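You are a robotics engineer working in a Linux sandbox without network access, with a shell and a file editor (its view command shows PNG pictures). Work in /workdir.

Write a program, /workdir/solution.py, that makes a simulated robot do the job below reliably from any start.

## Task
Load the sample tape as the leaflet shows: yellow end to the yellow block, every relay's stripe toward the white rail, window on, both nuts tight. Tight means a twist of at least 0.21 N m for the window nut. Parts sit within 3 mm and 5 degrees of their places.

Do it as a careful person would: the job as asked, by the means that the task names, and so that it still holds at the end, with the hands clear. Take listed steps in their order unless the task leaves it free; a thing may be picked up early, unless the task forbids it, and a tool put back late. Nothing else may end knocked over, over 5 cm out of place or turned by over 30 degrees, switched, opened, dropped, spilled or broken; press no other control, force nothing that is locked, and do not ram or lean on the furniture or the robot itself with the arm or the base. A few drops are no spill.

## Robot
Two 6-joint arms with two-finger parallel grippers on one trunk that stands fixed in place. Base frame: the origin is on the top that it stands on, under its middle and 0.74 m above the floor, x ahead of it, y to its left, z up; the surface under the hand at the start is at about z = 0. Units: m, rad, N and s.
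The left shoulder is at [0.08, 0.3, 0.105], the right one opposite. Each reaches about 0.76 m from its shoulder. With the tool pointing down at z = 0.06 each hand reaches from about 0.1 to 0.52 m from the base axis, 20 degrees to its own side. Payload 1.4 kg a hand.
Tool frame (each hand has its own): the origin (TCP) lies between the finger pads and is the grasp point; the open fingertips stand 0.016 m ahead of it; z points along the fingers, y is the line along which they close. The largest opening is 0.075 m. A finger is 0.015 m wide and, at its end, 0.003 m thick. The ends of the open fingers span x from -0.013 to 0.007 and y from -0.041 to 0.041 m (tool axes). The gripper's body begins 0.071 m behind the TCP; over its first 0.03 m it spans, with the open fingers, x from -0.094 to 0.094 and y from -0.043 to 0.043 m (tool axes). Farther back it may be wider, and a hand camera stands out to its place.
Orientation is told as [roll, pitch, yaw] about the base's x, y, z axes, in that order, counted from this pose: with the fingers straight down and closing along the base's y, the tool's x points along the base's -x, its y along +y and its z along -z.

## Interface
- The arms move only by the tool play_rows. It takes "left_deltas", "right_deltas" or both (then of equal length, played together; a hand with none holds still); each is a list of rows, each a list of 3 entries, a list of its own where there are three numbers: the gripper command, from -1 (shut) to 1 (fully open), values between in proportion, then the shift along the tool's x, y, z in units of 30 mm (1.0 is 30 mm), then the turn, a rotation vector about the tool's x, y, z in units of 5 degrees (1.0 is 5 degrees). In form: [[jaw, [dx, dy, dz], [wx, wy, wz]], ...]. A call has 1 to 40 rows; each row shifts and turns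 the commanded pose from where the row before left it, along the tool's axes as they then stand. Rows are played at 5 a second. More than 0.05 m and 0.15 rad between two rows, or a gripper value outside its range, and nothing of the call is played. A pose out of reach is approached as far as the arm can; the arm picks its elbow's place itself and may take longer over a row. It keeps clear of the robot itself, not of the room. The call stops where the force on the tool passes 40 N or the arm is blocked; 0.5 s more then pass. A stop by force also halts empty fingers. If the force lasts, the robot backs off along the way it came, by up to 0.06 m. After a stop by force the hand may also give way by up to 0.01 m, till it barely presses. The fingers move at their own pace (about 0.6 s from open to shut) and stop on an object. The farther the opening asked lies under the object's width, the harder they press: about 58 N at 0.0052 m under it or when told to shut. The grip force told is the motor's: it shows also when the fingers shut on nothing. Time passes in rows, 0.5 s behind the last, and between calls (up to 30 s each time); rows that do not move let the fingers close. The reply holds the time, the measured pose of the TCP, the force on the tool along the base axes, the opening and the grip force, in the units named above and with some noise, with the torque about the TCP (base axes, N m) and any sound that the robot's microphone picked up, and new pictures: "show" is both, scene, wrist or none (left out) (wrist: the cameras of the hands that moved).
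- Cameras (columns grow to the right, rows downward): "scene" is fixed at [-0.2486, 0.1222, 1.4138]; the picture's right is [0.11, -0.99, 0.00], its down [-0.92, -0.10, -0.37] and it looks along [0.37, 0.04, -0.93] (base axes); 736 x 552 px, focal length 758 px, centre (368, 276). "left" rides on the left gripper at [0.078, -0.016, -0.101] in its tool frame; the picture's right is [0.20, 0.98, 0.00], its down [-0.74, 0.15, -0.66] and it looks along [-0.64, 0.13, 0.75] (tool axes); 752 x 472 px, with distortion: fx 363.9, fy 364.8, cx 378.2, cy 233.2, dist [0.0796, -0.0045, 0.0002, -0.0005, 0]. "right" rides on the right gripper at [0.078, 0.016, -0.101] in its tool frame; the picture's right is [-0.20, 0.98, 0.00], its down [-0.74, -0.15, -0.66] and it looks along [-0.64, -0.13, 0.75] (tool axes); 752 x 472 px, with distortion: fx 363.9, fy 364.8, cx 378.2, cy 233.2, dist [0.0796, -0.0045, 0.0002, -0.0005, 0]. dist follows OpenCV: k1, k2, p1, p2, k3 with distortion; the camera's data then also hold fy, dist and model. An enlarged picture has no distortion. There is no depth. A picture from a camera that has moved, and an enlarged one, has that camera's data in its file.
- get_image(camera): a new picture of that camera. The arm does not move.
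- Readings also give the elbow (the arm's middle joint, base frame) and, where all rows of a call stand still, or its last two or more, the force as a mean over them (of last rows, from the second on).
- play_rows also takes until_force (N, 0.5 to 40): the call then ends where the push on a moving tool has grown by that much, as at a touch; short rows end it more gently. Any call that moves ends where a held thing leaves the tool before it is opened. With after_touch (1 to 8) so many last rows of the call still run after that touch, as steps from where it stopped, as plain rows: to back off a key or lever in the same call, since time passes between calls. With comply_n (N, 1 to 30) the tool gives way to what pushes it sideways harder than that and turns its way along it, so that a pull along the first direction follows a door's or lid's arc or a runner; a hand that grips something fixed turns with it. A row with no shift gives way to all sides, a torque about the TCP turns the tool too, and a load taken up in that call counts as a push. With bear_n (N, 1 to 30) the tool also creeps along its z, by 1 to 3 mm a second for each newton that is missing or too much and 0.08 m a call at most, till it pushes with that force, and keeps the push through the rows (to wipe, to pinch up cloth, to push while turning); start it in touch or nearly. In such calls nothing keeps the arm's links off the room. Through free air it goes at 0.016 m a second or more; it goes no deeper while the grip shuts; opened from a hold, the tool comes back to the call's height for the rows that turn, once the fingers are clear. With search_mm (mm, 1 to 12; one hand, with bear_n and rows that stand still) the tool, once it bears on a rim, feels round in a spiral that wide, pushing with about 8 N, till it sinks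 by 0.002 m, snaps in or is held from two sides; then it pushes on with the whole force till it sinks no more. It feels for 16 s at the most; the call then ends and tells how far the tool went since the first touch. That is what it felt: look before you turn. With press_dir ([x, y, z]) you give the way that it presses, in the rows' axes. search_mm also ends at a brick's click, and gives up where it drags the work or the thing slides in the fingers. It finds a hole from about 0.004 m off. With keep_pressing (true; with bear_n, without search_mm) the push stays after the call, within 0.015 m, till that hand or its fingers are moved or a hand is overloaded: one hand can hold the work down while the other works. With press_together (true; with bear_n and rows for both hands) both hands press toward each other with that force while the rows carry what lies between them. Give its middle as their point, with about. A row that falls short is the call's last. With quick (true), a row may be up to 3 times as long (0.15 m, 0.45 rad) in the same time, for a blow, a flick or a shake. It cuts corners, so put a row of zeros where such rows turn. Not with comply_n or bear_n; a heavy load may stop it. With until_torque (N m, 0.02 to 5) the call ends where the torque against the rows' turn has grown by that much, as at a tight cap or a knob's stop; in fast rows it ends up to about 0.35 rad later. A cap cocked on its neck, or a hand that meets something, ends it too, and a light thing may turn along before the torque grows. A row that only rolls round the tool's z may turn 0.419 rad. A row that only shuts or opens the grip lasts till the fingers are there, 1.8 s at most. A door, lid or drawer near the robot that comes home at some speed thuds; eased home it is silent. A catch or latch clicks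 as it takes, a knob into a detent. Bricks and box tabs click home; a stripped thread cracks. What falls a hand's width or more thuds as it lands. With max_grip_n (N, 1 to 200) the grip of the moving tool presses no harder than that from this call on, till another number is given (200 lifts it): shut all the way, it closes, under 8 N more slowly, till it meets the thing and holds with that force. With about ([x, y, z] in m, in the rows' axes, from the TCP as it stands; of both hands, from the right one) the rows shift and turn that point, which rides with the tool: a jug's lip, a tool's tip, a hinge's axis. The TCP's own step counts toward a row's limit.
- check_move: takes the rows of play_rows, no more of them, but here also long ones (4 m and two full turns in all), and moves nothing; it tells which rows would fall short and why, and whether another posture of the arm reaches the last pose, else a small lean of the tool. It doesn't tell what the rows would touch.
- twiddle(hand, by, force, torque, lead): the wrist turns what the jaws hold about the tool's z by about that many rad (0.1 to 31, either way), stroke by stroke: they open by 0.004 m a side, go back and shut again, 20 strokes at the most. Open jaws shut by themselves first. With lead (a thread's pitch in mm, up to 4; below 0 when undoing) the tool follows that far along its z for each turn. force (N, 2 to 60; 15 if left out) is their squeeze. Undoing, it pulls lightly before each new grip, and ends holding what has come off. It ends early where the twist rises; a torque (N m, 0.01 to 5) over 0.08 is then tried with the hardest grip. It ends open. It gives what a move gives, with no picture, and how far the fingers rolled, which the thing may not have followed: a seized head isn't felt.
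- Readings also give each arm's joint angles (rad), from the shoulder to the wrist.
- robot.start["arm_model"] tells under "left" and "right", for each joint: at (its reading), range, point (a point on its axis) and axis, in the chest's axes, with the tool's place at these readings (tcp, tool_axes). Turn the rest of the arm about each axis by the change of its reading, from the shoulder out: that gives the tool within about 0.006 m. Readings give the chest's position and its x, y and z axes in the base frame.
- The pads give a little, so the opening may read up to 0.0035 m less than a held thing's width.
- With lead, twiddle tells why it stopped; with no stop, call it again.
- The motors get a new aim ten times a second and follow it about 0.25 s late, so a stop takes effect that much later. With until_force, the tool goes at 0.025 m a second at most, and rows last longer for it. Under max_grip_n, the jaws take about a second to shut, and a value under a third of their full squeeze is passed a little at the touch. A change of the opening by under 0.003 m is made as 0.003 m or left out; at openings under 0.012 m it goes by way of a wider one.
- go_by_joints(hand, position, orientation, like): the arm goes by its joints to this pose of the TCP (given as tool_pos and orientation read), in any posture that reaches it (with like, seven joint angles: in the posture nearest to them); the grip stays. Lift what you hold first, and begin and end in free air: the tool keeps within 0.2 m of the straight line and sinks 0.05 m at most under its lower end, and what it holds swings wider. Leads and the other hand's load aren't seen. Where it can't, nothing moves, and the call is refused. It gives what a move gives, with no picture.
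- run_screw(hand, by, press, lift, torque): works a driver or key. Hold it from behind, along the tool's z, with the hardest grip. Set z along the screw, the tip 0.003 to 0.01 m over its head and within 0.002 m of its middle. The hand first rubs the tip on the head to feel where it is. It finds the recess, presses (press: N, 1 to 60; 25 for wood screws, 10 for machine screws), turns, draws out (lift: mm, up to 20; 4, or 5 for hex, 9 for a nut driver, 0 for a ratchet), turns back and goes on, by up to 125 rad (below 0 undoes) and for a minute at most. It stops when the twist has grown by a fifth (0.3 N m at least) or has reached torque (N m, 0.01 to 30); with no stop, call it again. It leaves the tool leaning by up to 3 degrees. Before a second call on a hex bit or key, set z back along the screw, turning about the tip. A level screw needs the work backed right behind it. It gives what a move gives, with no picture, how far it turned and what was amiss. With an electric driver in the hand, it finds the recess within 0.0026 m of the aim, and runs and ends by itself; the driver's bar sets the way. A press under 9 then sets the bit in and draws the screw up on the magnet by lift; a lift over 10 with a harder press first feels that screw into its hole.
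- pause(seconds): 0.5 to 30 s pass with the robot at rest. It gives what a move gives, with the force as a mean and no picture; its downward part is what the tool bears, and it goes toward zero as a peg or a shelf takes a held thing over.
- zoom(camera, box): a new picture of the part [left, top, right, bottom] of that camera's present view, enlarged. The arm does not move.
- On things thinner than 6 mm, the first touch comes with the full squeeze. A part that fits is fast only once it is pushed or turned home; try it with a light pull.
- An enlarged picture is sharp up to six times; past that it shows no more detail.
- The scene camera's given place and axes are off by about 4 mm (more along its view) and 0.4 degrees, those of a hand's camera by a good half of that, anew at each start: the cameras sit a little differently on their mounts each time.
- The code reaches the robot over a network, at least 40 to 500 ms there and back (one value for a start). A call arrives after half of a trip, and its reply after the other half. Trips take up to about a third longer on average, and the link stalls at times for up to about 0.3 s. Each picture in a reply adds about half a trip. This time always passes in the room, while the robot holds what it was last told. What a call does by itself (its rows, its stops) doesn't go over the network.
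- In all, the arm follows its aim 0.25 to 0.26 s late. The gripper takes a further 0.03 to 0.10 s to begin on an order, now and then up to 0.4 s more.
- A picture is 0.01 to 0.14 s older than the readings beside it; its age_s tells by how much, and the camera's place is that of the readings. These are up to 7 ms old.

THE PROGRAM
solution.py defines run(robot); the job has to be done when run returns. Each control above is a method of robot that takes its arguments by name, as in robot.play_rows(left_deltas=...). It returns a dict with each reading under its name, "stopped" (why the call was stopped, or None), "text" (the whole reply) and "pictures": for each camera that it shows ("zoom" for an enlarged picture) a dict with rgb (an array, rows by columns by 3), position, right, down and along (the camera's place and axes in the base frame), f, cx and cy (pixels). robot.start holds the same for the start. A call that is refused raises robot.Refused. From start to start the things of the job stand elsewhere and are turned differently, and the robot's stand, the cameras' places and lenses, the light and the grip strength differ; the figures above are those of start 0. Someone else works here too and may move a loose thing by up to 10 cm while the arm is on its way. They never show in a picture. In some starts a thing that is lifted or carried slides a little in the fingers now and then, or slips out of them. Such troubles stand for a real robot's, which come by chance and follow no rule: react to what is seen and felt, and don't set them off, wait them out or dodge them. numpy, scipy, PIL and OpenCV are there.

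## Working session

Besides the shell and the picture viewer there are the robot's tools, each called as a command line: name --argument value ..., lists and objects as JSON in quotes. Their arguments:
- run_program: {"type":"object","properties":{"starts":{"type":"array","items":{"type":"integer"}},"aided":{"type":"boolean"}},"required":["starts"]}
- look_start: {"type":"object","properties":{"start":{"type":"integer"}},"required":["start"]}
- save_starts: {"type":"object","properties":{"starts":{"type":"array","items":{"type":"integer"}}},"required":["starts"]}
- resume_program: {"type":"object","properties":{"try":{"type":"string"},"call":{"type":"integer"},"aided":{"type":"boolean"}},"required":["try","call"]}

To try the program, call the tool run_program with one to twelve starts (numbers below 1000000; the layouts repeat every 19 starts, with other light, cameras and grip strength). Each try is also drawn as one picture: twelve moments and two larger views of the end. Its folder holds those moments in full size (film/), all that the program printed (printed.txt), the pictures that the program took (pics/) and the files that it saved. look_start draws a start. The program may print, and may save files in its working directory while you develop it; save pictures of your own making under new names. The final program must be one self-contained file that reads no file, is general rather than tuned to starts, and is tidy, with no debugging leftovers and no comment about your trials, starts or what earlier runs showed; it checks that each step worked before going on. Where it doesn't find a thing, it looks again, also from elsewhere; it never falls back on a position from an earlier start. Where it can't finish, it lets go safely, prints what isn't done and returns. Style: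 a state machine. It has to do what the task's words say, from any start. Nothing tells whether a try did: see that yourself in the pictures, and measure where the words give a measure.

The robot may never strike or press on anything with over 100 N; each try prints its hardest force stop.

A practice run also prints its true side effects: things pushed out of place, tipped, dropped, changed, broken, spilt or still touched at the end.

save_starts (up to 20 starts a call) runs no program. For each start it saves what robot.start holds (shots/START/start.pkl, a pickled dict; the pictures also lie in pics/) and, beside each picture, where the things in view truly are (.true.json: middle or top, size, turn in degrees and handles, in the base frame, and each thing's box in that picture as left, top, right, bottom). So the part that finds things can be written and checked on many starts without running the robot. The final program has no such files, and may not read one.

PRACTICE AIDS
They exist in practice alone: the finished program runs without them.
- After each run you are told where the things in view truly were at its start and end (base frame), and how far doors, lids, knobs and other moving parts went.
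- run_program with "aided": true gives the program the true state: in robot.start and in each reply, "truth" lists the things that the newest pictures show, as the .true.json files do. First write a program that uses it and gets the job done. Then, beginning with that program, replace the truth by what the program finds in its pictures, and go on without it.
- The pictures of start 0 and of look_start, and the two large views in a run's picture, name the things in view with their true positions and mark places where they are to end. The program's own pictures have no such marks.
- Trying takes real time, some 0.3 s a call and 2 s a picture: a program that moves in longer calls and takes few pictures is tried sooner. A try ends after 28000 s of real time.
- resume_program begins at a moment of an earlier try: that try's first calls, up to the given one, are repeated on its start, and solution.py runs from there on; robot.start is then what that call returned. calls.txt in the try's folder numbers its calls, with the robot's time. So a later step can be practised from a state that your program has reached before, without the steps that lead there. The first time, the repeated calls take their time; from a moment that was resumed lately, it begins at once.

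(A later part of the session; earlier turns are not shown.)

```bash
cd /workdir; cat src/parts.py src/hand.py src/rec.py
```

```text
# ---------------------------------------------------------------- the parts

STUD_X, STUD_TOP, BLOCK_TOP, PLATE_TOP = 0.122, 0.0585, 0.0375, 0.016
STRIP_HEIGHT, POCKET_PITCH = 0.021, 0.024


def jig_shape(spacing=3):
    """x from the yellow to the black block, y toward the white rail, z = 0 at the table."""
    s = Shape(spacing)
    s.box((-138, -45, 2), (138, 45, 16), 1.5)
    for end in (-1, 1):
        s.box((end * 106.5, -28, 14), (end * 138, 28, 37.5), 1.0, foot=0)
        s.box((end * 26, 15.15, 14), (end * 106.5, 43.15, 35.8), 0.8, foot=0)
        s.box((end * 26, -15.15, 14), (end * 106.5, -27.15, 35.8), 0.8, foot=0)
        s.lathe(end * 122, 0, [(4, 37.5), (4, 56.9), (3, 58.5)], (0.3, 0.5, 1))
        s.paint((end * 30, 18, 35.8), (end * 103, 40, 35.8), EZ, PALE, spacing=12)
        s.paint((end * 109, -25, 37.5), (end * 135, 25, 37.5), EZ, WARM, end < 0, 7)
    s.patch(-136.5, -100.4, -41.5, -32.5, 16)
    return s.finish()


def strip_shape(spacing=2):
    """x from the yellow end on, z = 0 under the pockets."""
    s = Shape(spacing)
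    s.patch(-106, 106, -22, 22, 21)
    for x in (np.arange(8) - 3.5) * 24:
        s.patch(x - 9.3, x + 9.3, -13.3, 13.3, 21)
        s.box((x - 9.85, -13.8, 0), (x + 9.85, 13.8, 20), foot=1, weight=0.3, solid=False)
        if x < 84:
            s.block((x + 9.3, -13.8, 0), (x + 14.7, 13.8, 21))
    s.edge((-94.2, -18, 21), (-94.2, 18, 21), EZ)
    for side in (-1, 1):
        s.block((-106, side * 13.3, 20.5), (106, side * 22, 21))
        s.block((-93.8, side * 13.3, 0), (93.8, side * 13.8, 21))
        s.block((side * 93.3, -13.3, 20.5), (side * 106, 13.3, 21))
        s.block((side * 93.3, -13.3, 0), (side * 93.8, 13.3, 21))
        s.edge((-106, side * 18, 21), (-94.2, side * 18, 21), EZ)
        s.paint((side * 96, -16, 21), (side * 104, 16, 21), EZ, WARM, side < 0)
    return s.finish()


def window_shape(spacing=3):
    s = Shape(spacing)
    for side in (-1, 1):
        s.box((-136, side * 26, 0), (136, side * 23, 5.1), 0.5, foot=1)
        s.box((side * 136, -23, 0), (side * 133, 23, 5.1), 0.5, foot=1, weight=2)
        s.ring(side * 122, 0, 5, 4.9, (0, 1), (0, 1), 0.5)
        s.paint((-134, side * 24, 5.1), (134, side * 25, 5.1), EZ, BLUE, spacing=12)
    s.lathe(0, 0, [(8, 5), (8, 9), (11, 11), (11, 23), (9, 25)], (1, 0, 2, 2, 2))
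    return s.finish()


def relay_shape(spacing=1):
    """The origin in its middle, the stripe toward +y."""
    s, x, y, z = Shape(spacing), 7.5, 6.5, 3.4
    s.box((-x, -12, -8.2), (x, 12, 9), 0.8, foot=1)
    s.edge((-7, y, 9), (7, y, 9), EZ, weight=2)
    s.edge((-7, 12, z), (7, 12, z), EY, weight=2)
    for side in (-1, 1):
        s.edge((side * x, y, z), (side * x, y, 8.2), side * EX, weight=2)
        s.edge((side * x, y, z), (side * x, 11.2, z), side * EX, weight=2)
        s.paint((side * x, -12, -8), (side * x, 12, z), side * EX, WARM, spacing=3.5)
        s.paint((side * x, -12, z), (side * x, y, 9), side * EX, WARM, spacing=3)
        s.paint((side * x, y, z), (side * x, 12, 9), side * EX, PALE, spacing=2.7)
    s.paint((-x, -12, 9), (x, y, 9), EZ, WARM, spacing=3)
    s.paint((-x, -12, -8), (x, -12, 9), -EY, WARM, spacing=3.3)
    s.paint((-x, 12, -8), (x, 12, z), EY, WARM, spacing=3.3)
    s.paint((-x, y, 9), (x, 12, 9), EZ, PALE, spacing=2.7)
    s.paint((-x, 12, z), (x, 12, 9), EY, PALE, spacing=2.7)
    for pin in (-8.8, -2.9, 2.9, 8.8):
        s.outline([(-7.5, pin - 0.5, -9), (7.5, pin - 0.5, -9), (7.5, pin + 0.5, -9), (-7.5, pin + 0.5, -9)], -EZ, 0.7)
    s.paint((-x, -9, -8.5), (x, 9, -8.5), -EZ, DARK, spacing=5.5)
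    return s.finish()


def blot_shape():
    """How a relay looks from afar, whichever way it lies."""
    s = Shape(4)
    s.ring(0, 0, 5, 11, (0, 1), (0, 1), 0.05)
    s.paint((-6, -6, 5), (6, 6, 5), EZ, WARM, spacing=3)
    for x, y, _ in 23 * around(np.arange(12) * np.pi / 6):
        s.paint((x - 1, y - 1, 5), (x + 1, y + 1, 5), EZ, WARM, 0)
    return s.finish()


def nut_shape(spacing=0.8):
    """The origin in the middle of its axis, the hub toward -z."""
    s = Shape(spacing)
    s.lathe(0, 0, [(8.3, -9), (9, -8.3), (9, -2.91), (14.55, -2.9), (14.55, 9)], (0.6, 0.6, 0, 1, 1))
    s.ring(0, 0, 9, 4.24, (0, 1), (0, 1), 3)
    s.ring(0, 0, -9, 4.24, (0, -1), (0, -1), 3)
    s.paint((-10, -10, 9), (10, 10, 9), EZ, BLUE, 0, 5)
    return s.finish()


def leaflet_shape(spacing=6):
    """The origin in the middle of its foot; it leans back toward +y."""
    s = Shape(spacing)
    face = unit([0, -265, 134])
    s.outline([(-210, 0, 1), (210, 0, 1), (210, 134, 265), (-210, 134, 265)], face)
    s.paint((-210, 4, 1), (210, 16, 1), EZ, PALE)
    s.paint((-210, -16, 1), (210, -4, 1), EZ, PALE, 0)
    for side in (-1, 1):
        s.paint((side * 216, 0, 1), (side * 246, 12, 1), EZ, PALE, 0, 6)
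    s.solids.append((np.array([EX, -EX, EY, EZ, face]), MM * np.array([210, 210, 193, 265, 0])))
    return s.finish()


def body_shape():
    """The trunk and the feet of the arms."""
    s = Shape(50)
    s.lathe(0, 0, [(53, 0), (53, 55)], (1, 1))
    s.lathe(0, 0, [(28, 0), (28, 900)], (1, 1))
    for side in (-1, 1):
        s.lathe(60, 300 * side, [(68, 0), (68, 380)], (1, 1))
        s.box((-20, 185 * side, 0), (104, 415 * side, 58))
    return s.finish()


PITCHES = wrap(np.arange(24) * 15 * DEG)
TIP = MM * np.array([0.8, 0, 16])
FACES = spin(np.array([EX, EX, EY, EY, EX, EX]), DEG * np.array([0, 180, 90, -90, 90, -90]))   # the ways to lie on a face


class Kind:
    """A kind of thing: its shape, the height in it (mm) of the outlines that tell it from afar, and the fit score from
    which a sighting of it is believed. The hands give it a berth where its place is known only roughly."""

    def __init__(self, name, shape, top=0, belief=0.5, roughness=0.5, sign=None, berth=0.0):
        self.name, self.shape, self.top, self.belief, self.roughness = name, shape, top * MM, belief, roughness
        self.sign, self.berth, self.twins = sign or shape, berth, FACES[:1]
        self.hull = shape.points[::max(1, len(shape.points) // 60)]
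        self.size = length(shape.high - shape.low)
        self.small = self.size < 0.06

    def held(self, yaws, widths, tip, depth=0, faces=1, twins=1):
        """Its grips, by yaw and pitch: their widths, the height of the fingertips in it when it is upright, and how far they
        pass its middle (all in mm). It can be set down on so many faces, and looks the same in so many turns."""
        upright = np.cos(PITCHES) > 0.8
        heights = MM * np.where(upright, tip + 5.5 * np.abs(np.sin(PITCHES)) + depth * np.cos(PITCHES), 0)
        turned = spin(EZ, DEG * np.array(yaws))[:, None] @ frame(TOOL_DOWN) @ spin(EY, PITCHES)
        self.grips = shift(heights[:, None] * EZ) @ turned @ shift(MM * depth * EZ - TIP)
        self.awkward = np.where(upright | self.small, 0.0, np.inf)
        self.widths = MM * np.resize(widths, len(yaws))
        self.faces, self.twins = FACES[:faces], spin(EZ, np.arange(twins) * 2 * np.pi / twins)
        # Steps of yaw and pitch to the grips that stand for a grip when it is set down: a small thing rights itself.
        self.leeway = np.array([(y, p) for y in range(0, len(yaws), len(yaws) // twins) for p in ((0, 1, -1) if self.small else (0,))])
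        return self

    def foot(self, pose):
        """The height of its lowest point in a pose."""
        return (pose[..., 2, :3] @ self.shape.points.T).min(-1) + pose[..., 2, 3]


BODY = Kind("robot", body_shape())
LEAFLET = Kind("leaflet", leaflet_shape(), 1, 0.3, berth=0.008)
JIG = Kind("jig", jig_shape(), 36.5, 0.4)
FILLED_JIG = Kind("jig", jig_shape().add(strip_shape(3), PLATE_TOP * EZ), 36.5, 0.4)
CLOSED_JIG = Kind("jig", jig_shape().add(strip_shape(6), PLATE_TOP * EZ).add(window_shape(), BLOCK_TOP * EZ), 36.5, 0.4)
STRIP = Kind("strip", strip_shape(), 21).held((0, 180), 44, 13)
RELAY = Kind("relay", relay_shape(), 5, 0.56, sign=blot_shape()).held((0, 90, 180, 270), (24, 15), 1, faces=6)
WINDOW = Kind("window", window_shape(), 5).held(range(0, 360, 30), 22, 11, twins=2)
NUT = Kind("nut", nut_shape(), 9, 0.6, 1.1).held(range(0, 360, 30), 30, -1, depth=5, faces=3, twins=12)


# ---------------------------------------------------------------- the hand

# Sections of a finger in the tool's axes, in mm: z, x of the sloping edge, thickness. Its straight edge faces the camera.
FINGER = np.array([(14.5, -4.8, 2.4), (8.5, -10.3, 3.6), (0.5, -17.4, 5.0), (-7.5, -22.8, 6.3), (-15.5, -28.7, 8.4),
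                   (-25.5, -37, 12.8), (-37.5, -49, 17.8), (-47.5, -62, 22.0), (-58, -84, 25), (-68, -94, 25)])
FINGER_FRONT, FULL_OPENING = 6.3, 0.075
PAD = np.array([0.0, 0.0, 0.0105])


def finger_corners(opening):
    """Corners of the sections of both fingers: finger, section, corner, xyz."""
    return MM * np.array([[[(x, side * (opening / MM / 2 + y), z) for x in (back, FINGER_FRONT) for y in (0, thick)]
                           for z, back, thick in FINGER] for side in (-1, 1)])


def finger_shape(opening):
    """The outlines of the fingers that the hand's own camera sees."""
    s = Shape(1.5)
    for side, corners in zip((-1, 1), finger_corners(opening) / MM):
        for k in range(7):
            s.edge(corners[k, 3], corners[k + 1, 3], EX, side * EY)
        for k in range(4):
            s.edge(corners[k, 0], corners[k + 1, 0], -side * EY, unit(0.7 * EZ - EX))
        s.edge(corners[0, 0] + EX, corners[0, 2] - EX, -side * EY, EZ, 2)
        s.edge(corners[0, 2] - EZ / 2, corners[0, 3] - EZ / 2, EX, EZ, 6)
    return s.finish()


def hide_fingers(picture, opening):
    corners = finger_corners(opening)
    pieces = [finger[k:k + 2] for finger in corners for k in range(len(FINGER) - 1)]
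    pieces.append(MM * np.array([(x, y, z) for x in (-94, 12) for y in (-66, 66) for z in (-66, -90)]))
    for piece in pieces:
        pixels = picture.project(carry(picture.tool, piece.reshape(-1, 3)))
        hull = cv2.convexHull(np.clip(pixels, -9000, 9000).astype(np.int32))
        cv2.fillConvexPoly(picture.hidden, hull, 1)
        cv2.polylines(picture.hidden, [hull], True, 1, int(3 + picture.f / 90))


def hand_points(opening):
    """Points on the fingers, the hand, its camera and the wrist, and the room that each should keep."""
    corners = finger_corners(opening)
    corners[:, 0, :, 2] += 1.5 * MM
    fingers = np.concatenate([corners[:, :3].reshape(-1, 3), corners[:, 3:, 1::2].reshape(-1, 3),
                              corners[:, 1:6, 1::2].mean(2).reshape(-1, 3)])
    body = [(x, y, -85) for x in (-90, -40, 10) for y in (-45, 45)]
    body += [(x, y, z) for x in (65, 92) for y in (-28, 28) for z in (-90, -115)]
    body += [(-44 + x, y, z) for x, y in ((-60, 0), (40, 0), (0, -45), (0, 45)) for z in (-140, -200)]
    points = np.vstack([fingers, MM * np.array(body)])
    return points, np.clip(-0.12 * points[:, 2], 0, 0.012)


# ---------------------------------------------------------------- recognising a part at close range

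def tilts(angles, ways):
    """Rotations that lean the vertical by each of the angles in so many ways."""
    return np.concatenate([np.eye(4)[None]] + [spin(around(np.arange(ways) * 2 * np.pi / ways), np.full(ways, a * DEG)) for a in angles])


RELAY_TURNS = (tilts((17, 34), 8)[:, None, None] @ spin(EZ, np.arange(24) * 15 * DEG)[:, None] @ FACES).reshape(-1, 4, 4)


def votes(colours):
    """How much these colours speak for a relay's orange, for its white and for its black."""
    return colours[..., :3] @ np.float32([[2, -1, -1], [0, 1.6, 0], [0, 0, 0.6]]) - np.float32([1, 0.6, 0.3])


def relay_guesses(picture, place, others):
    """Poses of a relay near a place, first flat ones and then any, for which the colours of the picture speak most."""
    shape, cell, half, reach = RELAY.shape, 0.002, 9, 11
    sight = unit(picture.eye - place)
    right = unit(np.cross(sight, picture.pose[:3, 1]))
    axes = np.array([right, np.cross(sight, right)])
    cells = cell * np.moveaxis(np.mgrid[-half - reach:half + reach + 1, -half - reach:half + reach + 1], 0, -1)
    pixels = picture.project(place + cells @ axes)
    field = votes(sample(picture.colours, pixels)) * picture.shows(pixels)[..., None]
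    for other in others:
        known = carry(other.pose, other.shape.spots[(other.shape.colour == WARM) & (other.shape.present > 0)])
        known = length(pixels[..., None, :] - picture.project(known[picture.sees(known, others)])) < 4 * picture.scale(place)
        field[known.any(-1)] = np.minimum(field[known.any(-1)], 0)
    turns, size = RELAY_TURNS[:, :3, :3], 2 * half + 1
    u, v = np.round(axes @ turns @ shape.spots.T / cell).astype(int).transpose(1, 0, 2) + half
    slots = np.ravel_multi_index((np.arange(len(turns))[:, None], shape.colour, u, v), (len(turns), 3, size, size))
    areas = shape.area * np.maximum(sight @ turns @ shape.spot_normals.T, 0)
    templates = np.bincount(slots.ravel(), areas.ravel(), len(turns) * 3 * size * size).astype(np.float32).reshape(len(turns), -1)
    scores = templates @ sliding_window_view(field, (size, size), (0, 1)).reshape((2 * reach + 1) ** 2, -1).T
    places = picture.at_height(pixels[half:-half, half:-half].reshape(-1, 2), place[2])
    guesses, merit = [], scores.max(1)
    for count in [24 * len(FACES)] * 5 + [len(turns)] * 6:
        k = np.argmax(merit[:count])
        guesses.append(frame(turns[k], places[np.argmax(scores[k])]))
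        merit[(turns * turns[k]).sum((1, 2)) > 1 + 2 * np.cos(22 * DEG)] = -np.inf
    return guesses


def nut_guesses(picture, place, others):
    """Poses of a nut near a place whose outlines lie best on the picture's edges: upright, overturned, leaning and on its rim."""
    scale, guesses = picture.scale(place), []
    for turns, count in ((FACES[:1], 1), (FACES[1:2], 1), (tilts((17, 34, 48), 12), 4), (tilts((90,), 24), 3)):
        poses = shift(place) @ turns
        found = [Edges(picture, NUT.shape, pose).slide(22 * scale, max(2, int(round(scale)))) for pose in poses]
        guesses += [picture.swung(poses[k], found[k][0]) for k in np.argsort([-score for _, score in found])[:count]]
    return guesses


def slid(picture, kind, pose, reach, others=()):
    """The pose moved across the picture, by up to reach mm, to where the outlines lie best."""
    scale = picture.scale(pose[:3, 3])
    return picture.swung(pose, Edges(picture, kind.shape, pose, others).slide(reach * scale, max(2, int(round(scale))))[0])


def refine(picture, kind, guess, reach, others=(), lit=True, **options):
    """Fits a part from a guess that is within reach mm. Out of the hand's shadow, wrong colours lower a relay's score,
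    and a small part gets a bonus for the colours or the edges that it explains."""
    scale = picture.scale(guess[:3, 3])
    last = max(2, kind.roughness * scale)
    reaches = np.round(np.geomspace(max(reach * scale, last + 1), last, 4 + int(reach))).astype(int)
    fit = Fit([picture], kind.shape, guess, reaches, others=others, **options)
    fit.score *= ramp(fit.count, 10, 40)
    if kind.small:
        taken = any(length(fit.pose[:3, 3] - other.place) < 0.012 for other in others if other.kind is kind)
        fit.score *= ramp(kind.foot(fit.pose) / max(picture.eye[2], 0.2), -0.11, -0.055) * (not taken)
    if kind is RELAY and lit:
        areas, colours = kind.shape.colouring(picture, fit.pose, others)
        support = areas @ (votes(colours) * [1, 1, 3])[np.arange(len(areas)), kind.shape.colour]
        fit.score, fit.bonus = fit.score * ramp(support / (areas.sum() + 10), -0.1, 0.65) * ramp(support, 0, 260), support / 1000 * (not taken)
    if kind is NUT and lit:
        fit.score *= ramp(fit.count, 50, 150) * (1 - ramp(kind.foot(fit.pose), 0.02, 0.04) * np.sin(lean(fit.pose)) ** 2 / 2)
        fit.bonus = fit.count * (fit.score - 0.5) / 350
    return fit


def best_of(fits):
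    return max(fits, key=lambda fit: fit.score + fit.bonus)


def best_fit(picture, kind, guesses, reach, others=(), **options):
    """The best of the fits from several guesses. Near twin edges can hold a fit back, so it is also tried nearer and farther."""
    best = best_of(refine(picture, kind, guess, reach, others, **options) for guess in guesses)
    nudges = [shift(share * (best.pose[:3, 3] - picture.eye)) @ best.pose for share in (-0.025, 0.025) if kind.small]
    return best_of([best] + [refine(picture, kind, guess, 1, others, **options) for guess in nudges])


def yellow_ends(picture, pose, others):
    """How yellow a strip is at the end that should be so, and at the other."""
    areas, colours = STRIP.shape.colouring(picture, pose, others)
    return [weights @ colours[:, WARM] / (weights.sum() + 8) for weights in (areas * (STRIP.shape.present == end) for end in (1, 0))]


def levelled(pose):
    """The pose turned to lie flat on its lowest face."""
    up = FACES[np.argmax(FACES[:, 2, :3] @ pose[2, :3]), 2, :3]
    axis = np.cross(up, pose[2, :3])
    return pose @ spin(unit(axis), np.arcsin(min(length(axis), 1)))


def recognise(picture, thing, others=(), anew=True):
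    """Fits a thing that may be a little off. Taken anew, a small one may also be turned any way."""
    kind = thing.kind
    if not kind.small:
        guesses = [slid(picture, kind, thing.pose @ spin(EZ, a * DEG), 11, others) for a in (0, -3, 3)]
        fit = best_fit(picture, kind, guesses + [thing.pose], 6, others)
        fit = best_fit(picture, kind, fit.pose @ shift(np.outer((0, -POCKET_PITCH, POCKET_PITCH), EX)), 3, others)
        if kind is STRIP and yellow_ends(picture, fit.pose, others)[1] > 0.4:
            fit = refine(picture, kind, fit.pose @ spin(EZ, np.pi), 2, others)
        return fit
    guesses = (relay_guesses if kind is RELAY else nut_guesses)(picture, thing.place, others) if anew else []
    fit = best_fit(picture, kind, guesses + [slid(picture, kind, thing.pose, reach, others) for reach in (2, 11, 22)], 3, others)
    flat = best_fit(picture, kind, [levelled(fit.pose)], 2, others, slack=[0.02] * 3 + [0.6 * DEG] * 3)
    if flat.score + flat.bonus > fit.score + fit.bonus - 0.04:
        fit = flat
    if kind is NUT:
        axis = fit.pose[:3, 2]
        fit.pose = fit.pose @ spin(EZ, angle_about(axis, fit.pose[:3, 0], EX if abs(axis[2]) > 0.99 else np.cross(EZ, axis)))
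    return fit
```

```bash
cd /workdir; cat src/arm.py
```

```text
# ---------------------------------------------------------------- the arms

class Trouble(Exception):
    """A step did not go as it should."""


class Thing:
    def __init__(self, kind, pose):
        self.kind, self.pose, self.score = kind, pose, 0.0
        self.spoiled = []        # the grips that failed on it
        self.distance = None     # from the camera of the hand that holds it, once a touch has told that

    @property
    def shape(self):
        return self.kind.shape

    @property
    def place(self):
        return self.pose[:3, 3]

    def hides(self, points, eye):
        back = inverse(self.pose)
        return self.shape.covers(carry(back, points), carry(back, eye))


class Room:
    """What is known to stand on the table, and the places where a close look found nothing."""

    def __init__(self):
        self.things, self.blanks = [Thing(BODY, np.eye(4))], []

    def gap(self, points, without=(), floor=True):
        """How far each point is from the table and the things on it, up to 5 cm."""
        gap = np.minimum(points[..., 2] + (0 if floor else 1), 0.05)
        for thing in self.things:
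            if thing not in without:
                local = carry(inverse(thing.pose), points)
                near = ((local > thing.shape.low - 0.05) & (local < thing.shape.high + 0.05)).all(-1)
                gap[near] = np.minimum(gap[near], thing.shape.gap(local[near]) - thing.kind.berth)
        return gap


# An arm's errors: offsets of its six joints, their give under load, the shift of its foot, and a twist of its tool.
GIVE = DEG * np.array([0, 0.1, 0.08, 0.33, 0.2, 0.2])
ERROR_SPREAD = np.r_[DEG * np.array([1, 1.2, 1.2, 2, 2, 3, 0.001, 0.1, 0.1, 0.3, 0.5, 0.5]), [2 * MM] * 3, [MM] * 3, [0.2 * DEG] * 3]
LINK_MASS = (0, 1.0, 0.9, 0.4, 0.35, 0.7)
MOST_LEAD = np.array([9 * MM, 9 * MM, 9 * MM, 1.5 * DEG])
LEAST_BEND = 20 * DEG              # of the elbow
BACK_OFF, LIFT = shift(-0.035 * EZ), shift(0.035 * EZ)
PARKED = DEG * np.array([-45, -16, 91, 80, 60, 60])
SWEEPS = DEG * np.array([[(swing, -16, 91, 80, 60, 109) for swing in np.linspace(-81, 48, 6)],
                         [(swing, -3, 83, 82, 108, -102) for swing in np.linspace(62, -60, 6)]])


class Arm:
    """One arm. `read` is the tool's pose as the motors tell it, `pose` where the tool is reckoned to be in truth."""

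    def __init__(self, robot, side, room):
        self.robot, self.side, self.room = robot, side, room
        self.kin = Kinematics(robot.start["arm_model"][side], np.array(robot.start["chest position"]))
        self.errors = np.zeros(len(ERROR_SPREAD))
        self.take(robot.start)
        lens = robot.start["pictures"][side]
        self.view, self.centre, self.f = np.array(lens["rgb"].shape[1::-1], float), np.array([lens["cx"], lens["cy"]]), lens["f"]
        self.mount = inverse(self.read) @ camera_pose(lens)
        self.aim, self.adrift, self.jaw = self.read, True, FULL_OPENING
        self.held, self.in_hand = None, None

    def take(self, reply):
        side = self.side
        self.read = frame(Rotation.from_euler("xyz", reply[side + "_orientation"]).as_matrix() @ TOOL_DOWN, reply[side + "_tool_pos"])
        self.q, self.opening = self.kin.joints(self.read), reply[side + "_opening"]
        self.push, self.twist = reply[side + "_contact_force"][2], reply[side + "_wrist_torque"][2]

    def bend(self, q, errors):
        """By how much the joints truly stand off their readings."""
        kin = self.kin
        links = kin.links(q)
        centres = [*((kin.points[k] + kin.points[k + 1]) / 2 for k in range(3)), (kin.points[3] + kin.wrist0) / 2,
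                   kin.wrist0, kin.wrist0 + 0.07 * kin.tool0[:3, 2]]
        mass, moment, load = 0, 0, np.zeros(q.shape)
        for k in range(5, 0, -1):
            mass, moment = mass + LINK_MASS[k], moment + LINK_MASS[k] * carry(links[k], centres[k])
            load[..., k] = dot(rotate(links[k], kin.axes[k]), np.cross(moment - mass * carry(links[k], kin.points[k]), -9.81 * EZ))
        return errors[:6] + (GIVE + errors[6:12]) * load

    def true_pose(self, q, errors=None):
        errors = self.errors if errors is None else errors
        return shift(errors[12:15]) @ self.kin.tool(q + self.bend(q, errors)) @ untwist(errors[15:])

    def joints(self, pose):
        """The readings at which the tool truly has this pose."""
        q = self.kin.joints(shift(-self.errors[12:15]) @ pose @ inverse(untwist(self.errors[15:])))
        return q - self.bend(q - self.errors[:6], self.errors)

    @property
    def pose(self):
        return self.true_pose(self.q)

    def strain(self, pose):
        """0 for a pose in easy reach, growing toward the ends of the joints' ranges, and infinite beyond."""
        q = self.joints(pose)
        margin = np.minimum(self.kin.margin(q), (q[..., 2] - LEAST_BEND) / 2 + 4 * DEG)
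        wrist = carry(pose, carry(inverse(self.kin.tool0), self.kin.wrist0))
        aloof = length((wrist - self.kin.base * [1, -1, 0])[..., :2]) > 0.22
        return np.where((margin > 4 * DEG) & (np.abs(q[..., 0]) < 125 * DEG) & aloof, np.exp(-margin / (7 * DEG)), np.inf)

    def play(self, aims, **options):
        """Commands the tool through these poses, in the motors' terms, one row each. False if a rise of torque ends that."""
        for first in range(0, len(aims), 40):
            rows = []
            for aim in aims[first:first + 40]:
                step, self.aim = twist(inverse(self.aim) @ aim), aim
                rows.append([float(np.clip(2 * self.jaw / FULL_OPENING - 1, -1, 1)), (step[:3] / 0.03).tolist(), (step[3:] / (5 * DEG)).tolist()])
            try:
                reply = self.robot.play_rows(**{self.side + "_deltas": rows}, **options)
            except self.robot.Refused as refusal:
                reply = {"stopped": str(refusal)}
            else:
                self.take(reply)
            if reply["stopped"] or "short by" in reply["text"]:
                self.aim, self.adrift = self.read, True
                if "until_torque" in options and "torque" in str(reply["stopped"]):
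                    return False
                raise Trouble("%s arm: %s" % (self.side, reply["stopped"] or "out of reach"))
        return True

    def steps(self, q0, q1, stride=0.04, angle=0.13):
        """Joint angles from q0 to q1, near enough to each other for rows."""
        T = self.kin.tool(np.linspace(q0, q1, 9))
        moves = inverse(T[:-1]) @ T[1:]
        count = 8 * max(length(moves[:, :3, 3]).max() / stride, Rotation.from_matrix(moves[:, :3, :3]).magnitude().max() / angle)
        return np.linspace(q0, q1, int(count) + 2)[1:]

    def outline(self):
        """Points of the hand and of what it holds, in the tool's axes, and the room that each should keep."""
        points, room = hand_points(max(self.jaw, self.opening))
        if self.held:
            extra = carry(self.in_hand, self.held.kind.hull)
            points, room = np.vstack([points, extra]), np.r_[room, np.zeros(len(extra))]
        return points, room

    def spare(self, poses, *without):
        """How much room the hand and what it holds have to spare in each of these poses."""
        points, keep = self.outline()
        return (self.room.gap(carry(poses[:, None], points), [self.held, *without]) - keep).min(1)

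    def travel(self, goal):
        """Goes to a pose, or to joint angles, by the shortest of several routes that keeps clear of things."""
        if self.adrift:
            with suppress(self.robot.Refused):
                angles = Rotation.from_matrix(self.aim[:3, :3] @ TOOL_DOWN).as_euler("xyz")
                self.take(self.robot.go_by_joints(hand=self.side, position=self.aim[:3, 3].tolist(), orientation=angles.tolist()))
                self.adrift = False
        start, end = self.kin.joints(self.aim), goal if goal.ndim == 1 else self.joints(goal)
        points, _ = self.outline()

        def raised(q, height):
            T = self.true_pose(q)
            q = np.clip(self.joints(shift(max(height - T[2, 3], 0) * EZ) @ T), self.kin.low + 5 * DEG, self.kin.high - 5 * DEG)
            q[2] = max(q[2], LEAST_BEND)
            return q

        def tucked(q):
            return np.r_[np.clip(q[0], -90 * DEG, 50 * DEG), DEG * np.array([-5, 95, 80, 90]), q[5]]

        def cost(path):
            T = self.true_pose(path)
            where = carry(T[:, None], points)
            gap = np.minimum(self.room.gap(where, [self.held]), where[..., 2] - 0.03)
            wanted = np.minimum(0.03, np.minimum(*(gap[k].min() + 0.3 * length(where - where[k]).max(1) for k in (0, -1))))
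            return len(path) + 4000 * np.maximum(wanted - gap.min(1), 0).max()

        routes = [[]] + [[raised(start, h), raised(end, h)] for h in (0.11, 0.15)]
        routes.append([raised(start, 0.13), tucked(start), tucked(end), raised(end, 0.13)])
        routes = [list(zip([start] + via, via + [end])) for via in routes]
        route = min(routes, key=lambda legs: cost(np.vstack([start] + [self.steps(a, b, 0.02, 0.1) for a, b in legs])))
        self.play(self.kin.tool(np.vstack([self.steps(a, b) for a, b in route] + [end])))

    def glide(self, goal, stride=0.012, lead=np.zeros(4), **options):
        """Goes straight to a pose nearby. The command may lead it by a shift and a yaw."""
        start, end = self.aim, self.kin.tool(self.joints(goal))
        end = shift(lead[:3]) @ spin(EZ, lead[3], end[:3, 3]) @ end
        distance, angle = apart(start, end)
        count = int(max(distance / stride, angle / 0.08)) + 1
        self.play([between(start, end, (k + 1) / count) for k in range(count)], **options)

    def follow(self, goal):
        """Goes to a pose nearby, on the assumption that the soft joints will trail their command as they do now."""
        self.glide(goal, 0.005, np.clip(offset(self.read, self.aim), -MOST_LEAD, MOST_LEAD))

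    def miss(self, goal):
        return offset(self.pose, goal)

    def sink(self, goal, most, size=None):
        """Lowers the tool to a pose in short steps that also mend its place; False if it bears on something with the most
        force allowed. Joints that keep their direction keep their lag, so it never goes up. Given the size of what it holds,
        it takes its time to have the ends of that within a millimetre."""
        for _ in range(10):
            miss = self.miss(goal)
            height, aside = -miss[2], size and length(miss[:2]) + abs(miss[3]) * size / 2 > MM
            LOG("step", off=np.r_[miss[:3], 0, 0, miss[3]], push=self.push)
            if self.push > most or height < (-MM if aside else MM):
                break
            stride = 0.5 * MM if aside and height < 2 * MM else min(max(2 * MM, height / 2), height)
            self.follow(shift((height - stride) * EZ) @ goal)
        return self.push <= most

    def work_in(self, goal, most, radii):
        """Lowers the tool to a pose, and rubs in circles if what it holds catches on a rim; False if that stays caught."""
        for radius in radii:
            if self.sink(goal, most):
                return True
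            LOG("rub", radius=radius)
            self.play([*(shift(radius * around(np.arange(13) * np.pi / 6)) @ self.aim), self.aim])
        return self.sink(goal, most)

    def rise(self):
        """Lifts the tool, or draws it back where it cannot go straight up."""
        ways = np.array([LIFT @ self.pose, self.pose @ BACK_OFF])
        self.glide(ways[np.argmax(np.isfinite(self.strain(ways)))])

    def fingers(self, opening, **options):
        self.jaw = opening
        self.play([self.aim], **options)

    def look(self, point=None, span=None):
        """A picture from the hand's camera: its whole view, or a span of so many metres about a point."""
        corner, size = np.zeros(2), self.view
        if point is not None:
            local = carry(inverse(self.pose @ self.mount), point)
            scale = self.f / max(local[2], 0.05)
            size = self.view * np.clip(span * scale / self.view[1], 1 / 6, 1)
            corner = np.clip(self.centre + scale * local[:2] - size / 2, 0, self.view - size)
        reply = self.robot.zoom(camera=self.side, box=[int(v) for v in (*corner, *(corner + size))])
        picture = Picture(reply["pictures"]["zoom"])
        picture.arm, picture.q, picture.opening = self, self.q, self.opening
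        self.register(picture)
        return picture

    def register(self, picture):
        """Gives a picture of this arm its camera's true place and marks what the hand hides in it."""
        picture.tool = self.true_pose(picture.q)
        picture.pose = picture.tool @ self.mount
        picture.hidden[:] = 0
        hide_fingers(picture, picture.opening)

    def find_mount(self, pictures):
        """Finds how the camera sits on the hand from the fingers in its pictures."""
        for picture in pictures:
            picture.pose = self.mount
            picture.hidden[:] = 0
        shape, guesses = finger_shape(pictures[0].opening), shift(4 * MM * np.mgrid[-1:2, -1:2, -1:2].reshape(3, -1).T)
        fit = best_of(Fit(pictures, shape, guess, (16, 12, 8, 6, 4, 3, 2), [4 * MM] * 3 + [0.25 * DEG] * 3) for guess in guesses)
        if fit.score > 0.4:
            self.mount = inverse(fit.pose) @ self.mount
        LOG("mount", score=fit.score, off=twist(fit.pose))
        for picture in pictures:
            self.register(picture)

    def viewpoints(self, point, distances):
        """Joint angles at which the camera has a point in clear view, the camera's places, and how cramped each view is."""
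        yaw, way, tilt, distance, aside = (a.ravel() for a in np.meshgrid(
            np.arange(0, 360, 20) * DEG, np.arange(0, 360, 45) * DEG, np.array([0, 14, 28, 42]) * DEG, distances, (0, -0.45, 0.45)))
        R = (spin(around(way), tilt) @ spin(EZ, yaw))[:, :3, :3] @ TOOL_DOWN
        T = frame(R, point - rotate(R, carry(self.mount, distance[:, None] * unit(np.outer(aside, EX) + [0, -0.3, 1]))))
        fine = ((tilt > 0) | (way == 0)) & (self.strain(T) < 0.5)
        T, aside = T[fine], aside[fine]
        eyes, spare, lowest = carry(T, self.mount[:3, 3]), self.spare(T), carry(T[:, None], self.outline()[0])[..., 2].min(1)
        sight = point + np.linspace(0.4, 1, 7)[:, None] * (eyes - point)[:, None]
        clear = (spare > 0.008) & (lowest > 0.045) & (self.room.gap(sight, [self.held]).min(1) > 0.01)
        cramped = 2 * np.abs(aside) + 3 * ramp(spare, 0.018, 0.008) + 3 * ramp(lowest, 0.07, 0.045)
        return self.joints(T[clear]), eyes[clear], cramped[clear]


def calibrate(arms, sightings, jig):
    """Finds the arms' errors and the jig's pose from sightings of it."""
    count = len(ERROR_SPREAD)
    play = np.diag(np.square([MM] * 3 + [0.2 * DEG] * 3))
    whiten = np.array([np.linalg.inv(np.linalg.cholesky(np.linalg.inv(fit.information) + play)) for fit in sightings])
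    owner = np.array([arms.index(fit.picture.arm) for fit in sightings])
    q, seen = np.array([fit.picture.q for fit in sightings]), np.array([fit.seen for fit in sightings])

    def jig_pose(x):
        return shift([x[-3], x[-2], 0]) @ spin(EZ, x[-1])

    def misfit(x):
        off = np.zeros((len(q), 4, 4))
        for k, arm in enumerate(arms):
            mine = owner == k
            if mine.any():
                off[mine] = inverse(jig_pose(x)) @ arm.true_pose(q[mine], ERROR_SPREAD * x[k * count:(k + 1) * count]) @ arm.mount @ seen[mine]
        off = np.einsum("nij,nj->ni", whiten, np.hstack([off[:, :3, 3], Rotation.from_matrix(off[:, :3, :3]).as_rotvec()]))
        return np.r_[(off / (1 + dot(off, off)[:, None] / 40) ** 0.25).ravel(), x[:-3]]

    x = least_squares(misfit, np.r_[np.concatenate([arm.errors / ERROR_SPREAD for arm in arms]), jig.place[:2], heading(jig.pose)], x_scale="jac").x
    for k, arm in enumerate(arms):
        arm.errors = ERROR_SPREAD * x[k * count:(k + 1) * count]
    jig.pose = jig_pose(x)
    LOG("calibrate", n=len(q), rms=np.sqrt((misfit(x)[:6 * len(q)] ** 2).mean()), worst=np.abs(misfit(x)[:6 * len(q)]).max(), pose=jig.pose)
```

```bash
cd /workdir; cat src/plan.py src/hunt.py src/devlog.py src/dev.py; cat tmp/same.py
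```

```text
# ---------------------------------------------------------------- choosing a grip, and where to change it

FINGER_ROOM = 0.016
PATIENCE = 120                     # states that one step of the leaflet may take
HOP, TIPPED = 1.5, 0.4             # the costs of putting a thing down, and of doing so a little aslant


def efforts(arm, thing, poses):
    """The cost of holding a thing in each of the poses with each of its grips; infinite where the hand cannot."""
    kind = thing.kind
    T = poses[:, None, None] @ kind.grips
    tilt = np.pi - lean(T)
    cost = np.where((tilt < 52 * DEG) & (np.abs(T[..., 2, 1]) < 0.6), kind.awkward + 0.8 * tilt ** 2 + T[..., 2, 1] ** 2, np.inf)
    some = np.nonzero(np.isfinite(cost))
    cost[some] += arm.strain(T[some]) + np.maximum(arm.strain(T[some] @ BACK_OFF), arm.strain(LIFT @ T[some]))
    some = np.nonzero(np.isfinite(cost))
    points, keep = map(np.array, zip(*(hand_points(width + FINGER_ROOM) for width in kind.widths)))
    spare = (arm.room.gap(carry(T[some][:, None], points[some[1]]), [thing]) - keep[some[1]]).min(1, initial=1)
    cost[some] += np.where(spare > 0, 0.3 * np.exp(-spare / 0.004), np.inf)
    return cost


def resting_poses(arms, thing):
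    """Poses in which a thing can be put down between the arms, clear of everything else."""
    kind, room = thing.kind, arms[0].room
    spots = np.mgrid[0.13:0.41:0.02, -0.3:0.35:0.02, 0.05:0.06:1].reshape(3, -1).T
    free = room.gap(spots * [1, 1, 0.2], [thing], floor=False)
    rank = np.max([length(spots - arm.kin.base) for arm in arms], 0) + 5 * (0.05 - free)
    chosen = []
    for k in np.argsort(rank):
        if len(chosen) < (8 if kind.small else 20) and all(length(spots[k] - spot) > 0.07 for spot in chosen):
            chosen.append(spots[k])
    poses = (shift(chosen)[:, None, None] @ spin(EZ, np.arange(12) * 30 * DEG)[:, None] @ kind.faces).reshape(-1, 4, 4)
    poses[:, 2, 3] -= kind.foot(poses)
    return poses[room.gap(carry(poses[:, None], kind.hull), [thing], floor=False).min(1) > 0.015]


class Plan:
    """The arm and the grip for a thing's next move, and its goal: the seat, or a rest from which it is taken anew."""

    def __init__(self, arms, thing, seat):
        kind = thing.kind
        lying = shift(max(-kind.foot(thing.pose), 0) * EZ) @ thing.pose
        taking = np.array([efforts(arm, thing, lying[None])[0] for arm in arms])
        for grip in thing.spoiled:
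            taking[grip] += 1.0
        seating = np.array([efforts(arm, thing, seat.poses(seat.release)) for arm in arms]) + seat.awkward
        direct = onward = seating.min(1)
        if (taking + direct).min() > taking.min() + HOP:
            rests = resting_poses(arms, thing)
            holding = np.array([efforts(arm, thing, rests) for arm in arms])
            putting = HOP + reduce(np.minimum, (np.roll(holding, (-dy, -dp), (2, 3)) + TIPPED * abs(dp) for dy, dp in kind.leeway))
            for _ in range(5 if len(rests) else 0):
                via = putting + (holding + onward[:, None]).min((0, 2, 3))[:, None, None]
                onward = np.minimum(direct, via.min(1))
        self.choice = a, y, p = np.unravel_index(np.argmin(taking + onward), taking.shape)
        self.cost = (taking + onward)[a, y, p]
        self.arm, self.grip, self.width = arms[a], kind.grips[y, p], kind.widths[y]
        self.twin, self.rest = np.argmin(seating[a, :, y, p]), None
        if onward[a, y, p] < direct[a, y, p]:
            k = np.argmin(via[a, :, y, p])
            others = tuple(((kind.leeway + (y, p)) % kind.grips.shape[:2]).T)
            other = np.argmin(holding[a, k][others] + TIPPED * np.abs(kind.leeway[:, 1]))
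            self.rest = rests[k] @ kind.grips[others][other] @ inverse(self.grip)


class Seat:
    """A part's place in the jig or in the part of another seat. The part meets that from `entry` above its place, and is
    let go `release` above it. A large part becomes one with the jig, which is then of the kind `whole`."""

    def __init__(self, name, kind, base, place, entry, release, whole=None, awkward=0.0):
        self.name, self.kind, self.base, self.place = name, kind, base, np.array(place)
        self.entry, self.release, self.whole, self.awkward = entry, release, whole, awkward
        self.rubs = MM * np.array([3.5] if kind is RELAY else [4, 6, 8])   # wide circles on a pocket's rim would drag the strip
        self.thing, self.tight, self.done = None, False, False
        self.patience, self.mishaps = PATIENCE, 0

    @property
    def pose(self):
        return self.thing.pose if self.thing else self.poses()[0]

    def poses(self, height=0.0):
        return self.base.pose @ shift(self.place + height * EZ) @ self.kind.twins

    def misfit(self, pose):
        """How far the middle of a part in this pose is beside its place, and how high over that its foot is at most."""
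        off = inverse(self.poses()[0]) @ pose
        foot = self.kind.hull * [1, 1, 0] + self.kind.shape.low[2] * EZ
        return length(off[:2, 3]), (carry(off, foot) - foot)[:, 2].max()

    def holds(self, pose):
        """Whether a part in this pose has dropped home. One picture tells a small part's height only roughly."""
        aside, height = self.misfit(pose)
        if not self.kind.small:
            return aside < 0.0028 and height < 0.004
        return aside < 0.0035 and height < (0.0125 if self.kind is NUT else 0.007)


def leaflet_steps(jig):
    """The seats in the order of the leaflet."""
    strip = Seat("the strip", STRIP, jig, (0, 0, PLATE_TOP), 0.02, 0.0, FILLED_JIG)
    relays = [Seat("relay %d" % (k + 1), RELAY, strip, ((k - 3.5) * POCKET_PITCH, 0, 0.0105), 0.0195, 0.0118) for k in range(8)]
    window = Seat("the window", WINDOW, jig, (0, 0, BLOCK_TOP), STUD_TOP - BLOCK_TOP, 0.0, CLOSED_JIG)
    plumb = np.where(PITCHES == 0, 0, np.inf)
    nuts = [Seat("the nut at the %s block" % end, NUT, jig, (x, 0, BLOCK_TOP + 0.014), 0.016, 0.0095, awkward=plumb)
            for end, x in (("yellow", -STUD_X), ("black", STUD_X))]
    return [strip, *relays, window, *nuts]


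# ---------------------------------------------------------------- finding things on the table

CELL = 0.003
GRID = np.mgrid[0:1, -0.96:0.96:CELL, -0.06:0.81:CELL][::-1, 0].transpose(1, 2, 0)
AHEAD = np.array([0.3, 0, 0])       # the middle of the hands' common workspace
BOARD = 0.004                      # half the height of the boards that things may lie on


def window(mask, border=0):
    """The rows and the columns that hold the cells of a mask."""
    return tuple(slice(max(index.min(initial=10 ** 6) - border, 0), index.max(initial=0) + border + 1) for index in np.nonzero(mask))


def top_view(pictures, grid, others):
    """Eight layers of edges and four of colours: what the pictures show at the grid's points, as if seen from above."""
    total, weights = np.zeros((12,) + grid.shape[:2], np.float32), np.full(grid.shape[:2], 0.03, np.float32)
    for picture in pictures:
        pixels, sight = picture.project(grid), picture.eye - grid
        weight = np.minimum(0.5 * sight[..., 2] / dot(sight, sight), 1).astype(np.float32) ** 4
        seen = picture.shows(pixels) & (weight > 0.001)
        seen[seen] = picture.sees(grid[seen], others)
        if seen.any():
            rows, columns = part = window(seen, 3)
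            weight = (weight * cv2.erode(seen.astype(np.float32), None, iterations=2))[part]
            edges = directions(sample(picture.tone, pixels[part]), 1)
            total[:8, rows, columns] += weight * (edges - edges.mean(0))
            total[8:, rows, columns] += weight * sample(picture.colours, pixels[part]).transpose(2, 0, 1)
            weights[part] += weight
    return total / weights


def hunt(pictures, kind, lift, others, count, wanted):
    """Scores and poses, the best first, in which a thing that lies flat so high over the table matches the pictures.
    Only the wanted cells of the grid count."""
    shape, middle = kind.sign, lift - kind.shape.low[2] * kind.small
    rim = np.flatnonzero((np.abs(shape.points[:, 2] - kind.top) < 2 * MM) & (np.abs(shape.tangents[:, 2]) < 0.1))
    rim = rim[::len(rim) // 100 + 1]
    _, field, members = np.unique(2 * shape.colour + shape.present, return_inverse=True, return_counts=True)
    marks = np.vstack([shape.points[rim], shape.spots])
    weights = np.r_[np.minimum(shape.weight[rim], 1) / len(rim), 0.3 * (shape.present - 0.5) / members[field]].astype(np.float32)
    border = int(length(marks[:, :2]).max() / CELL) + 2
    grid, wanted = GRID[window(wanted, border)], wanted[window(wanted, border)]
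    layers = np.pad(top_view(pictures, grid + (middle + kind.top) * EZ, others), ((0, 0), (border, border), (border, border)))
    part = rows, columns = window(wanted)
    best, yaws = np.zeros(wanted.shape, np.float32), np.zeros(wanted.shape)
    for yaw in np.arange(0, 1 if kind.small else 360 / len(kind.twins), 3) * DEG:
        turn, score = spin(EZ, yaw), np.zeros_like(best[part])
        kinds = np.r_[direction_index(np.cross(EZ, rotate(turn, shape.tangents[rim]))), 8 + shape.colour]
        for layer, (u, v, _), weight in zip(kinds, np.round(rotate(turn, marks) / CELL).astype(int) + border, weights):
            cv2.scaleAdd(layers[layer, v:, u:][rows, columns], float(weight), score, score)
        yaws[part][score > best[part]] = yaw
        best[part] = np.maximum(best[part], score * wanted[part])
    found = []
    while len(found) < count and best.max() > 0:
        cell = np.unravel_index(np.argmax(best), best.shape)
        found.append((best[cell], shift(grid[cell] + middle * EZ) @ spin(EZ, yaws[cell])))
        best[length(grid - grid[cell]) < (0.02 if kind.small else 0.05)] = 0
    return found


def within(place, radius):
    """The cells of the grid that are near a place."""
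    return length((GRID - place)[..., :2]) < radius


def sighting(picture, kind, guess, others):
    """The fit of the jig from a rough guess, if the picture shows enough of it and bears it out."""
    if len(Edges(picture, kind.shape, guess, others).index) > 350:
        fit = best_fit(picture, kind, [slid(picture, kind, guess @ spin(EZ, a * DEG), 50, others) for a in (-6, -3, 0, 3, 6)], 10, others)
        if fit.score > kind.belief + 0.05 and fit.count > 300:
            fit.picture, fit.seen = picture, inverse(picture.pose) @ fit.pose
            return fit


def spot(picture, jig, others):
    """The sighting of the jig where it is believed to be, or else anywhere near there."""
    fit = sighting(picture, jig.kind, jig.pose, others)
    for _, guess in [] if fit else hunt([picture], jig.kind, 0, others, 2, within(jig.place, 0.2)):
        fit = fit or sighting(picture, jig.kind, guess, others)
    return fit


def agree(A, B):
    """Whether two sightings by arms that are not gauged can be of the same thing."""
    distance, angle = apart(A, B)
    return distance < 0.12 and angle < 25 * DEG


def find_leaflet(pictures, others):
    fits = [Fit(pictures, LEAFLET.shape, pose, (20, 14, 10, 7, 5), (0.02, 0.02, MM, 0.2 * DEG, 0.2 * DEG, 0.1), others=others)
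            for _, pose in hunt(pictures, LEAFLET, 0, others, 3, within(AHEAD, 0.5))]
    LOG("leaflet", scores=[round(fit.score, 2) for fit in fits], pose=max(fits, key=lambda fit: fit.score).pose)
    return [Thing(LEAFLET, fit.pose) for fit in sorted(fits, key=lambda fit: fit.score)[-1:] if fit.score > LEAFLET.belief]


def find_parts(pictures, kind, room, middle, radius, fallen):
    """Things of a kind that may lie within a radius of a place, besides those that are known, the likeliest first.
    One that may have fallen is also looked for on top of the jig."""
    near, free = within(middle, radius), room.gap(GRID + 0.012 * EZ, floor=False) > 0.004
    count, found = 24 if kind is NUT else 14 if kind.small else 4, []
    guesses = hunt(pictures, kind, BOARD, room.things, count, near & free)
    covered = near & (JIG.shape.gap(carry(inverse(room.things[1].pose), GRID + 0.012 * EZ)) < 0.004)
    if fallen and covered.any():
        guesses += [(score - 0.1, pose) for score, pose in hunt(pictures, kind, BLOCK_TOP, room.things, count // 2, covered)]
    known = np.array([thing.place for thing in room.things if thing.kind is kind]).reshape(-1, 3)

    def proof(picture, thing):
        """How well a picture bears a thing out, unless it shows another on that line of sight."""
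        fit = recognise(picture, thing, picture.hiding(carry(thing.pose, 1.5 * kind.hull + 0.01 * unit(kind.hull)), room.things))
        aside = length(np.cross(np.vstack([thing.place, known]) - picture.eye, unit(fit.pose[:3, 3] - picture.eye)))
        return fit.score * (aside[0] < 0.012 + kind.size / 6 and aside[1:].min(initial=1) > 0.011)

    for score, pose in guesses:
        thing = Thing(kind, pose)
        hull = carry(shift(4 * MM * EZ) @ pose, kind.hull[kind.hull[:, 2] > kind.top - 2 * MM])
        views = sorted(pictures, key=lambda picture: length(picture.eye - thing.place) - 2 * picture.sees(hull, room.things).mean())
        thing.rank = 2 * score + np.sort([proof(picture, thing) for picture in views[:3]])[-2:].mean()
        thing.rank -= 4 * max(length(thing.place - middle) - 0.8 * radius, 0)
        thing.rank -= 0.4 * sum(length(thing.place - blank) < 0.025 for blank in room.blanks)
        found.append(thing)
    found.sort(key=lambda thing: -thing.rank)
    LOG("found", kind=kind.name, things=[(round(t.rank, 2), t.place.round(3).tolist(), round(heading(t.pose) / DEG)) for t in found[:11 if kind is RELAY else 4]])
    return found


import pickle as _pickle, time as _time


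class Logged:
    """Development only: records every call and reply."""
    def __init__(self, robot):
        self._r = robot; self.start = robot.start; self.Refused = robot.Refused
        self._f = open("log.pkl", "wb"); self._n = 0; self.truth = robot.start.get("truth"); self.time = 0
        self._put("start", {}, robot.start)

    def _put(self, name, kw, r):
        r = dict(r)
        if r.get("pictures"):
            r["pictures"] = {c: dict(p, rgb=cv2.imencode(".png", p["rgb"])[1]) for c, p in r["pictures"].items()}
        _pickle.dump((name, kw, r), self._f); self._f.flush()

    def note(self, what, **kw):
        _pickle.dump(("note", dict(kw, what=what, call=self._n, time=self.time), {}), self._f); self._f.flush()

    def __getattr__(self, name):
        fn = getattr(self._r, name)
        def call(**kw):
            r = fn(**kw); self._n += 1
            self.truth = r.get("truth", self.truth); self.time = r.get("time", self.time)
            self._put(name, kw, r)
            return r
        return call


KINDS = {"tape jig": JIG, "carrier strip": STRIP, "relay": RELAY, "jig window": WINDOW, "window nut": NUT, "leaflet": LEAFLET}
def true_thing(t):
    k = KINDS[t["name"]]; c = np.array(t["centre"]); R = spin(EZ, t["yaw"] * DEG)
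    off = {JIG: (0, 0, -c[2]), STRIP: (0, 0, -.0105), WINDOW: (0, 0, -.0125), LEAFLET: (0, -.0965, -c[2])}.get(k, (0, 0, 0))
    return Thing(k, shift(c) @ R @ shift(off))

for _n, _k in list(globals().items()):
    if isinstance(_k, Kind): _k.tag = _n

_look = Arm.look
def logged_look(self, *a):
    p = _look(self, *a); LOG("picture", side=self.side, pose=p.pose, tool=p.tool, opening=p.opening, q=p.q, mount=self.mount); return p
Arm.look = logged_look

import io as _io, base64 as _b64, zlib as _zlib
def snapshot(job):
    names = {id(v): k for k, v in globals().items() if isinstance(v, (type, Kind))}
    names.update({id(v.shape): k + ".shape" for k, v in globals().items() if isinstance(v, Kind)})
    names[id(job.robot)] = "robot"
    class P(_pickle.Pickler):
        def persistent_id(self, o): return names.get(id(o))
    if job.pictures: return ""
    f = _io.BytesIO(); P(f).dump(job); return _b64.b64encode(_zlib.compress(f.getvalue())).decode()

def restore(text, robot):
    class U(_pickle.Unpickler):
        def persistent_load(self, name): return eval(name, globals(), dict(robot=robot))
    return U(_io.BytesIO(_zlib.decompress(_b64.b64decode(text)))).load()

RESUME = None
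def run(robot):
    global LOG
    robot = Logged(robot)
    job = restore(RESUME[1], robot) if RESUME else None
    def LOG(what, **kw):
        robot.note(what, **kw)
        if what == "state": robot.note("snapshot", name=kw["name"], text=snapshot(job))
    try:
        if RESUME: job.run(getattr(job, RESUME[0]))
        else:
            job = Job(robot); job.run(job.survey)
    except Trouble as e:
        LOG("trouble", text=str(e)); print("TROUBLE", e)
"""Feeds a logged run's replies to a program and checks that it makes the same calls. python same.py FILE RUN_START"""
from lg import *
from show import rundir
import importlib.util,time
def flat(v):
    if isinstance(v,dict): return [x for k in sorted(v) for x in flat(v[k])]
    if isinstance(v,(list,tuple)): return [x for u in v for x in flat(u)]
    return [v]
class Echo:
    class Refused(Exception): pass
    def __init__(s,run):
        s.f=open(run+'/log.pkl','rb'); s.n=0; s.start=s.next()[2]
    def next(s):
        while True:
            n,kw,r=pickle.load(s.f)
            if n!='note':
                if r.get('pictures'): r['pictures']={c:pic(r,c) for c in r['pictures']}
                return n,kw,r
    def __getattr__(s,name):
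        def call(**kw):
            n,k,r=s.next(); s.n+=1; a,b=flat(kw),flat(k)
            ok=n==name and len(a)==len(b) and all(x==y if isinstance(x,str) else abs(x-y)<2e-3 for x,y in zip(a,b))
            if not ok: print('DIFFERS at',s.n,name,n,str(kw)[:200],str(k)[:200]); sys.exit()
            return r
        return call
spec=importlib.util.spec_from_file_location('sol',sys.argv[1]); m=importlib.util.module_from_spec(spec); spec.loader.exec_module(m)
e=Echo(rundir(sys.argv[2])); t=time.time(); m.run(e); print(sys.argv[2],'same',e.n,'%.0fs'%(time.time()-t))
```

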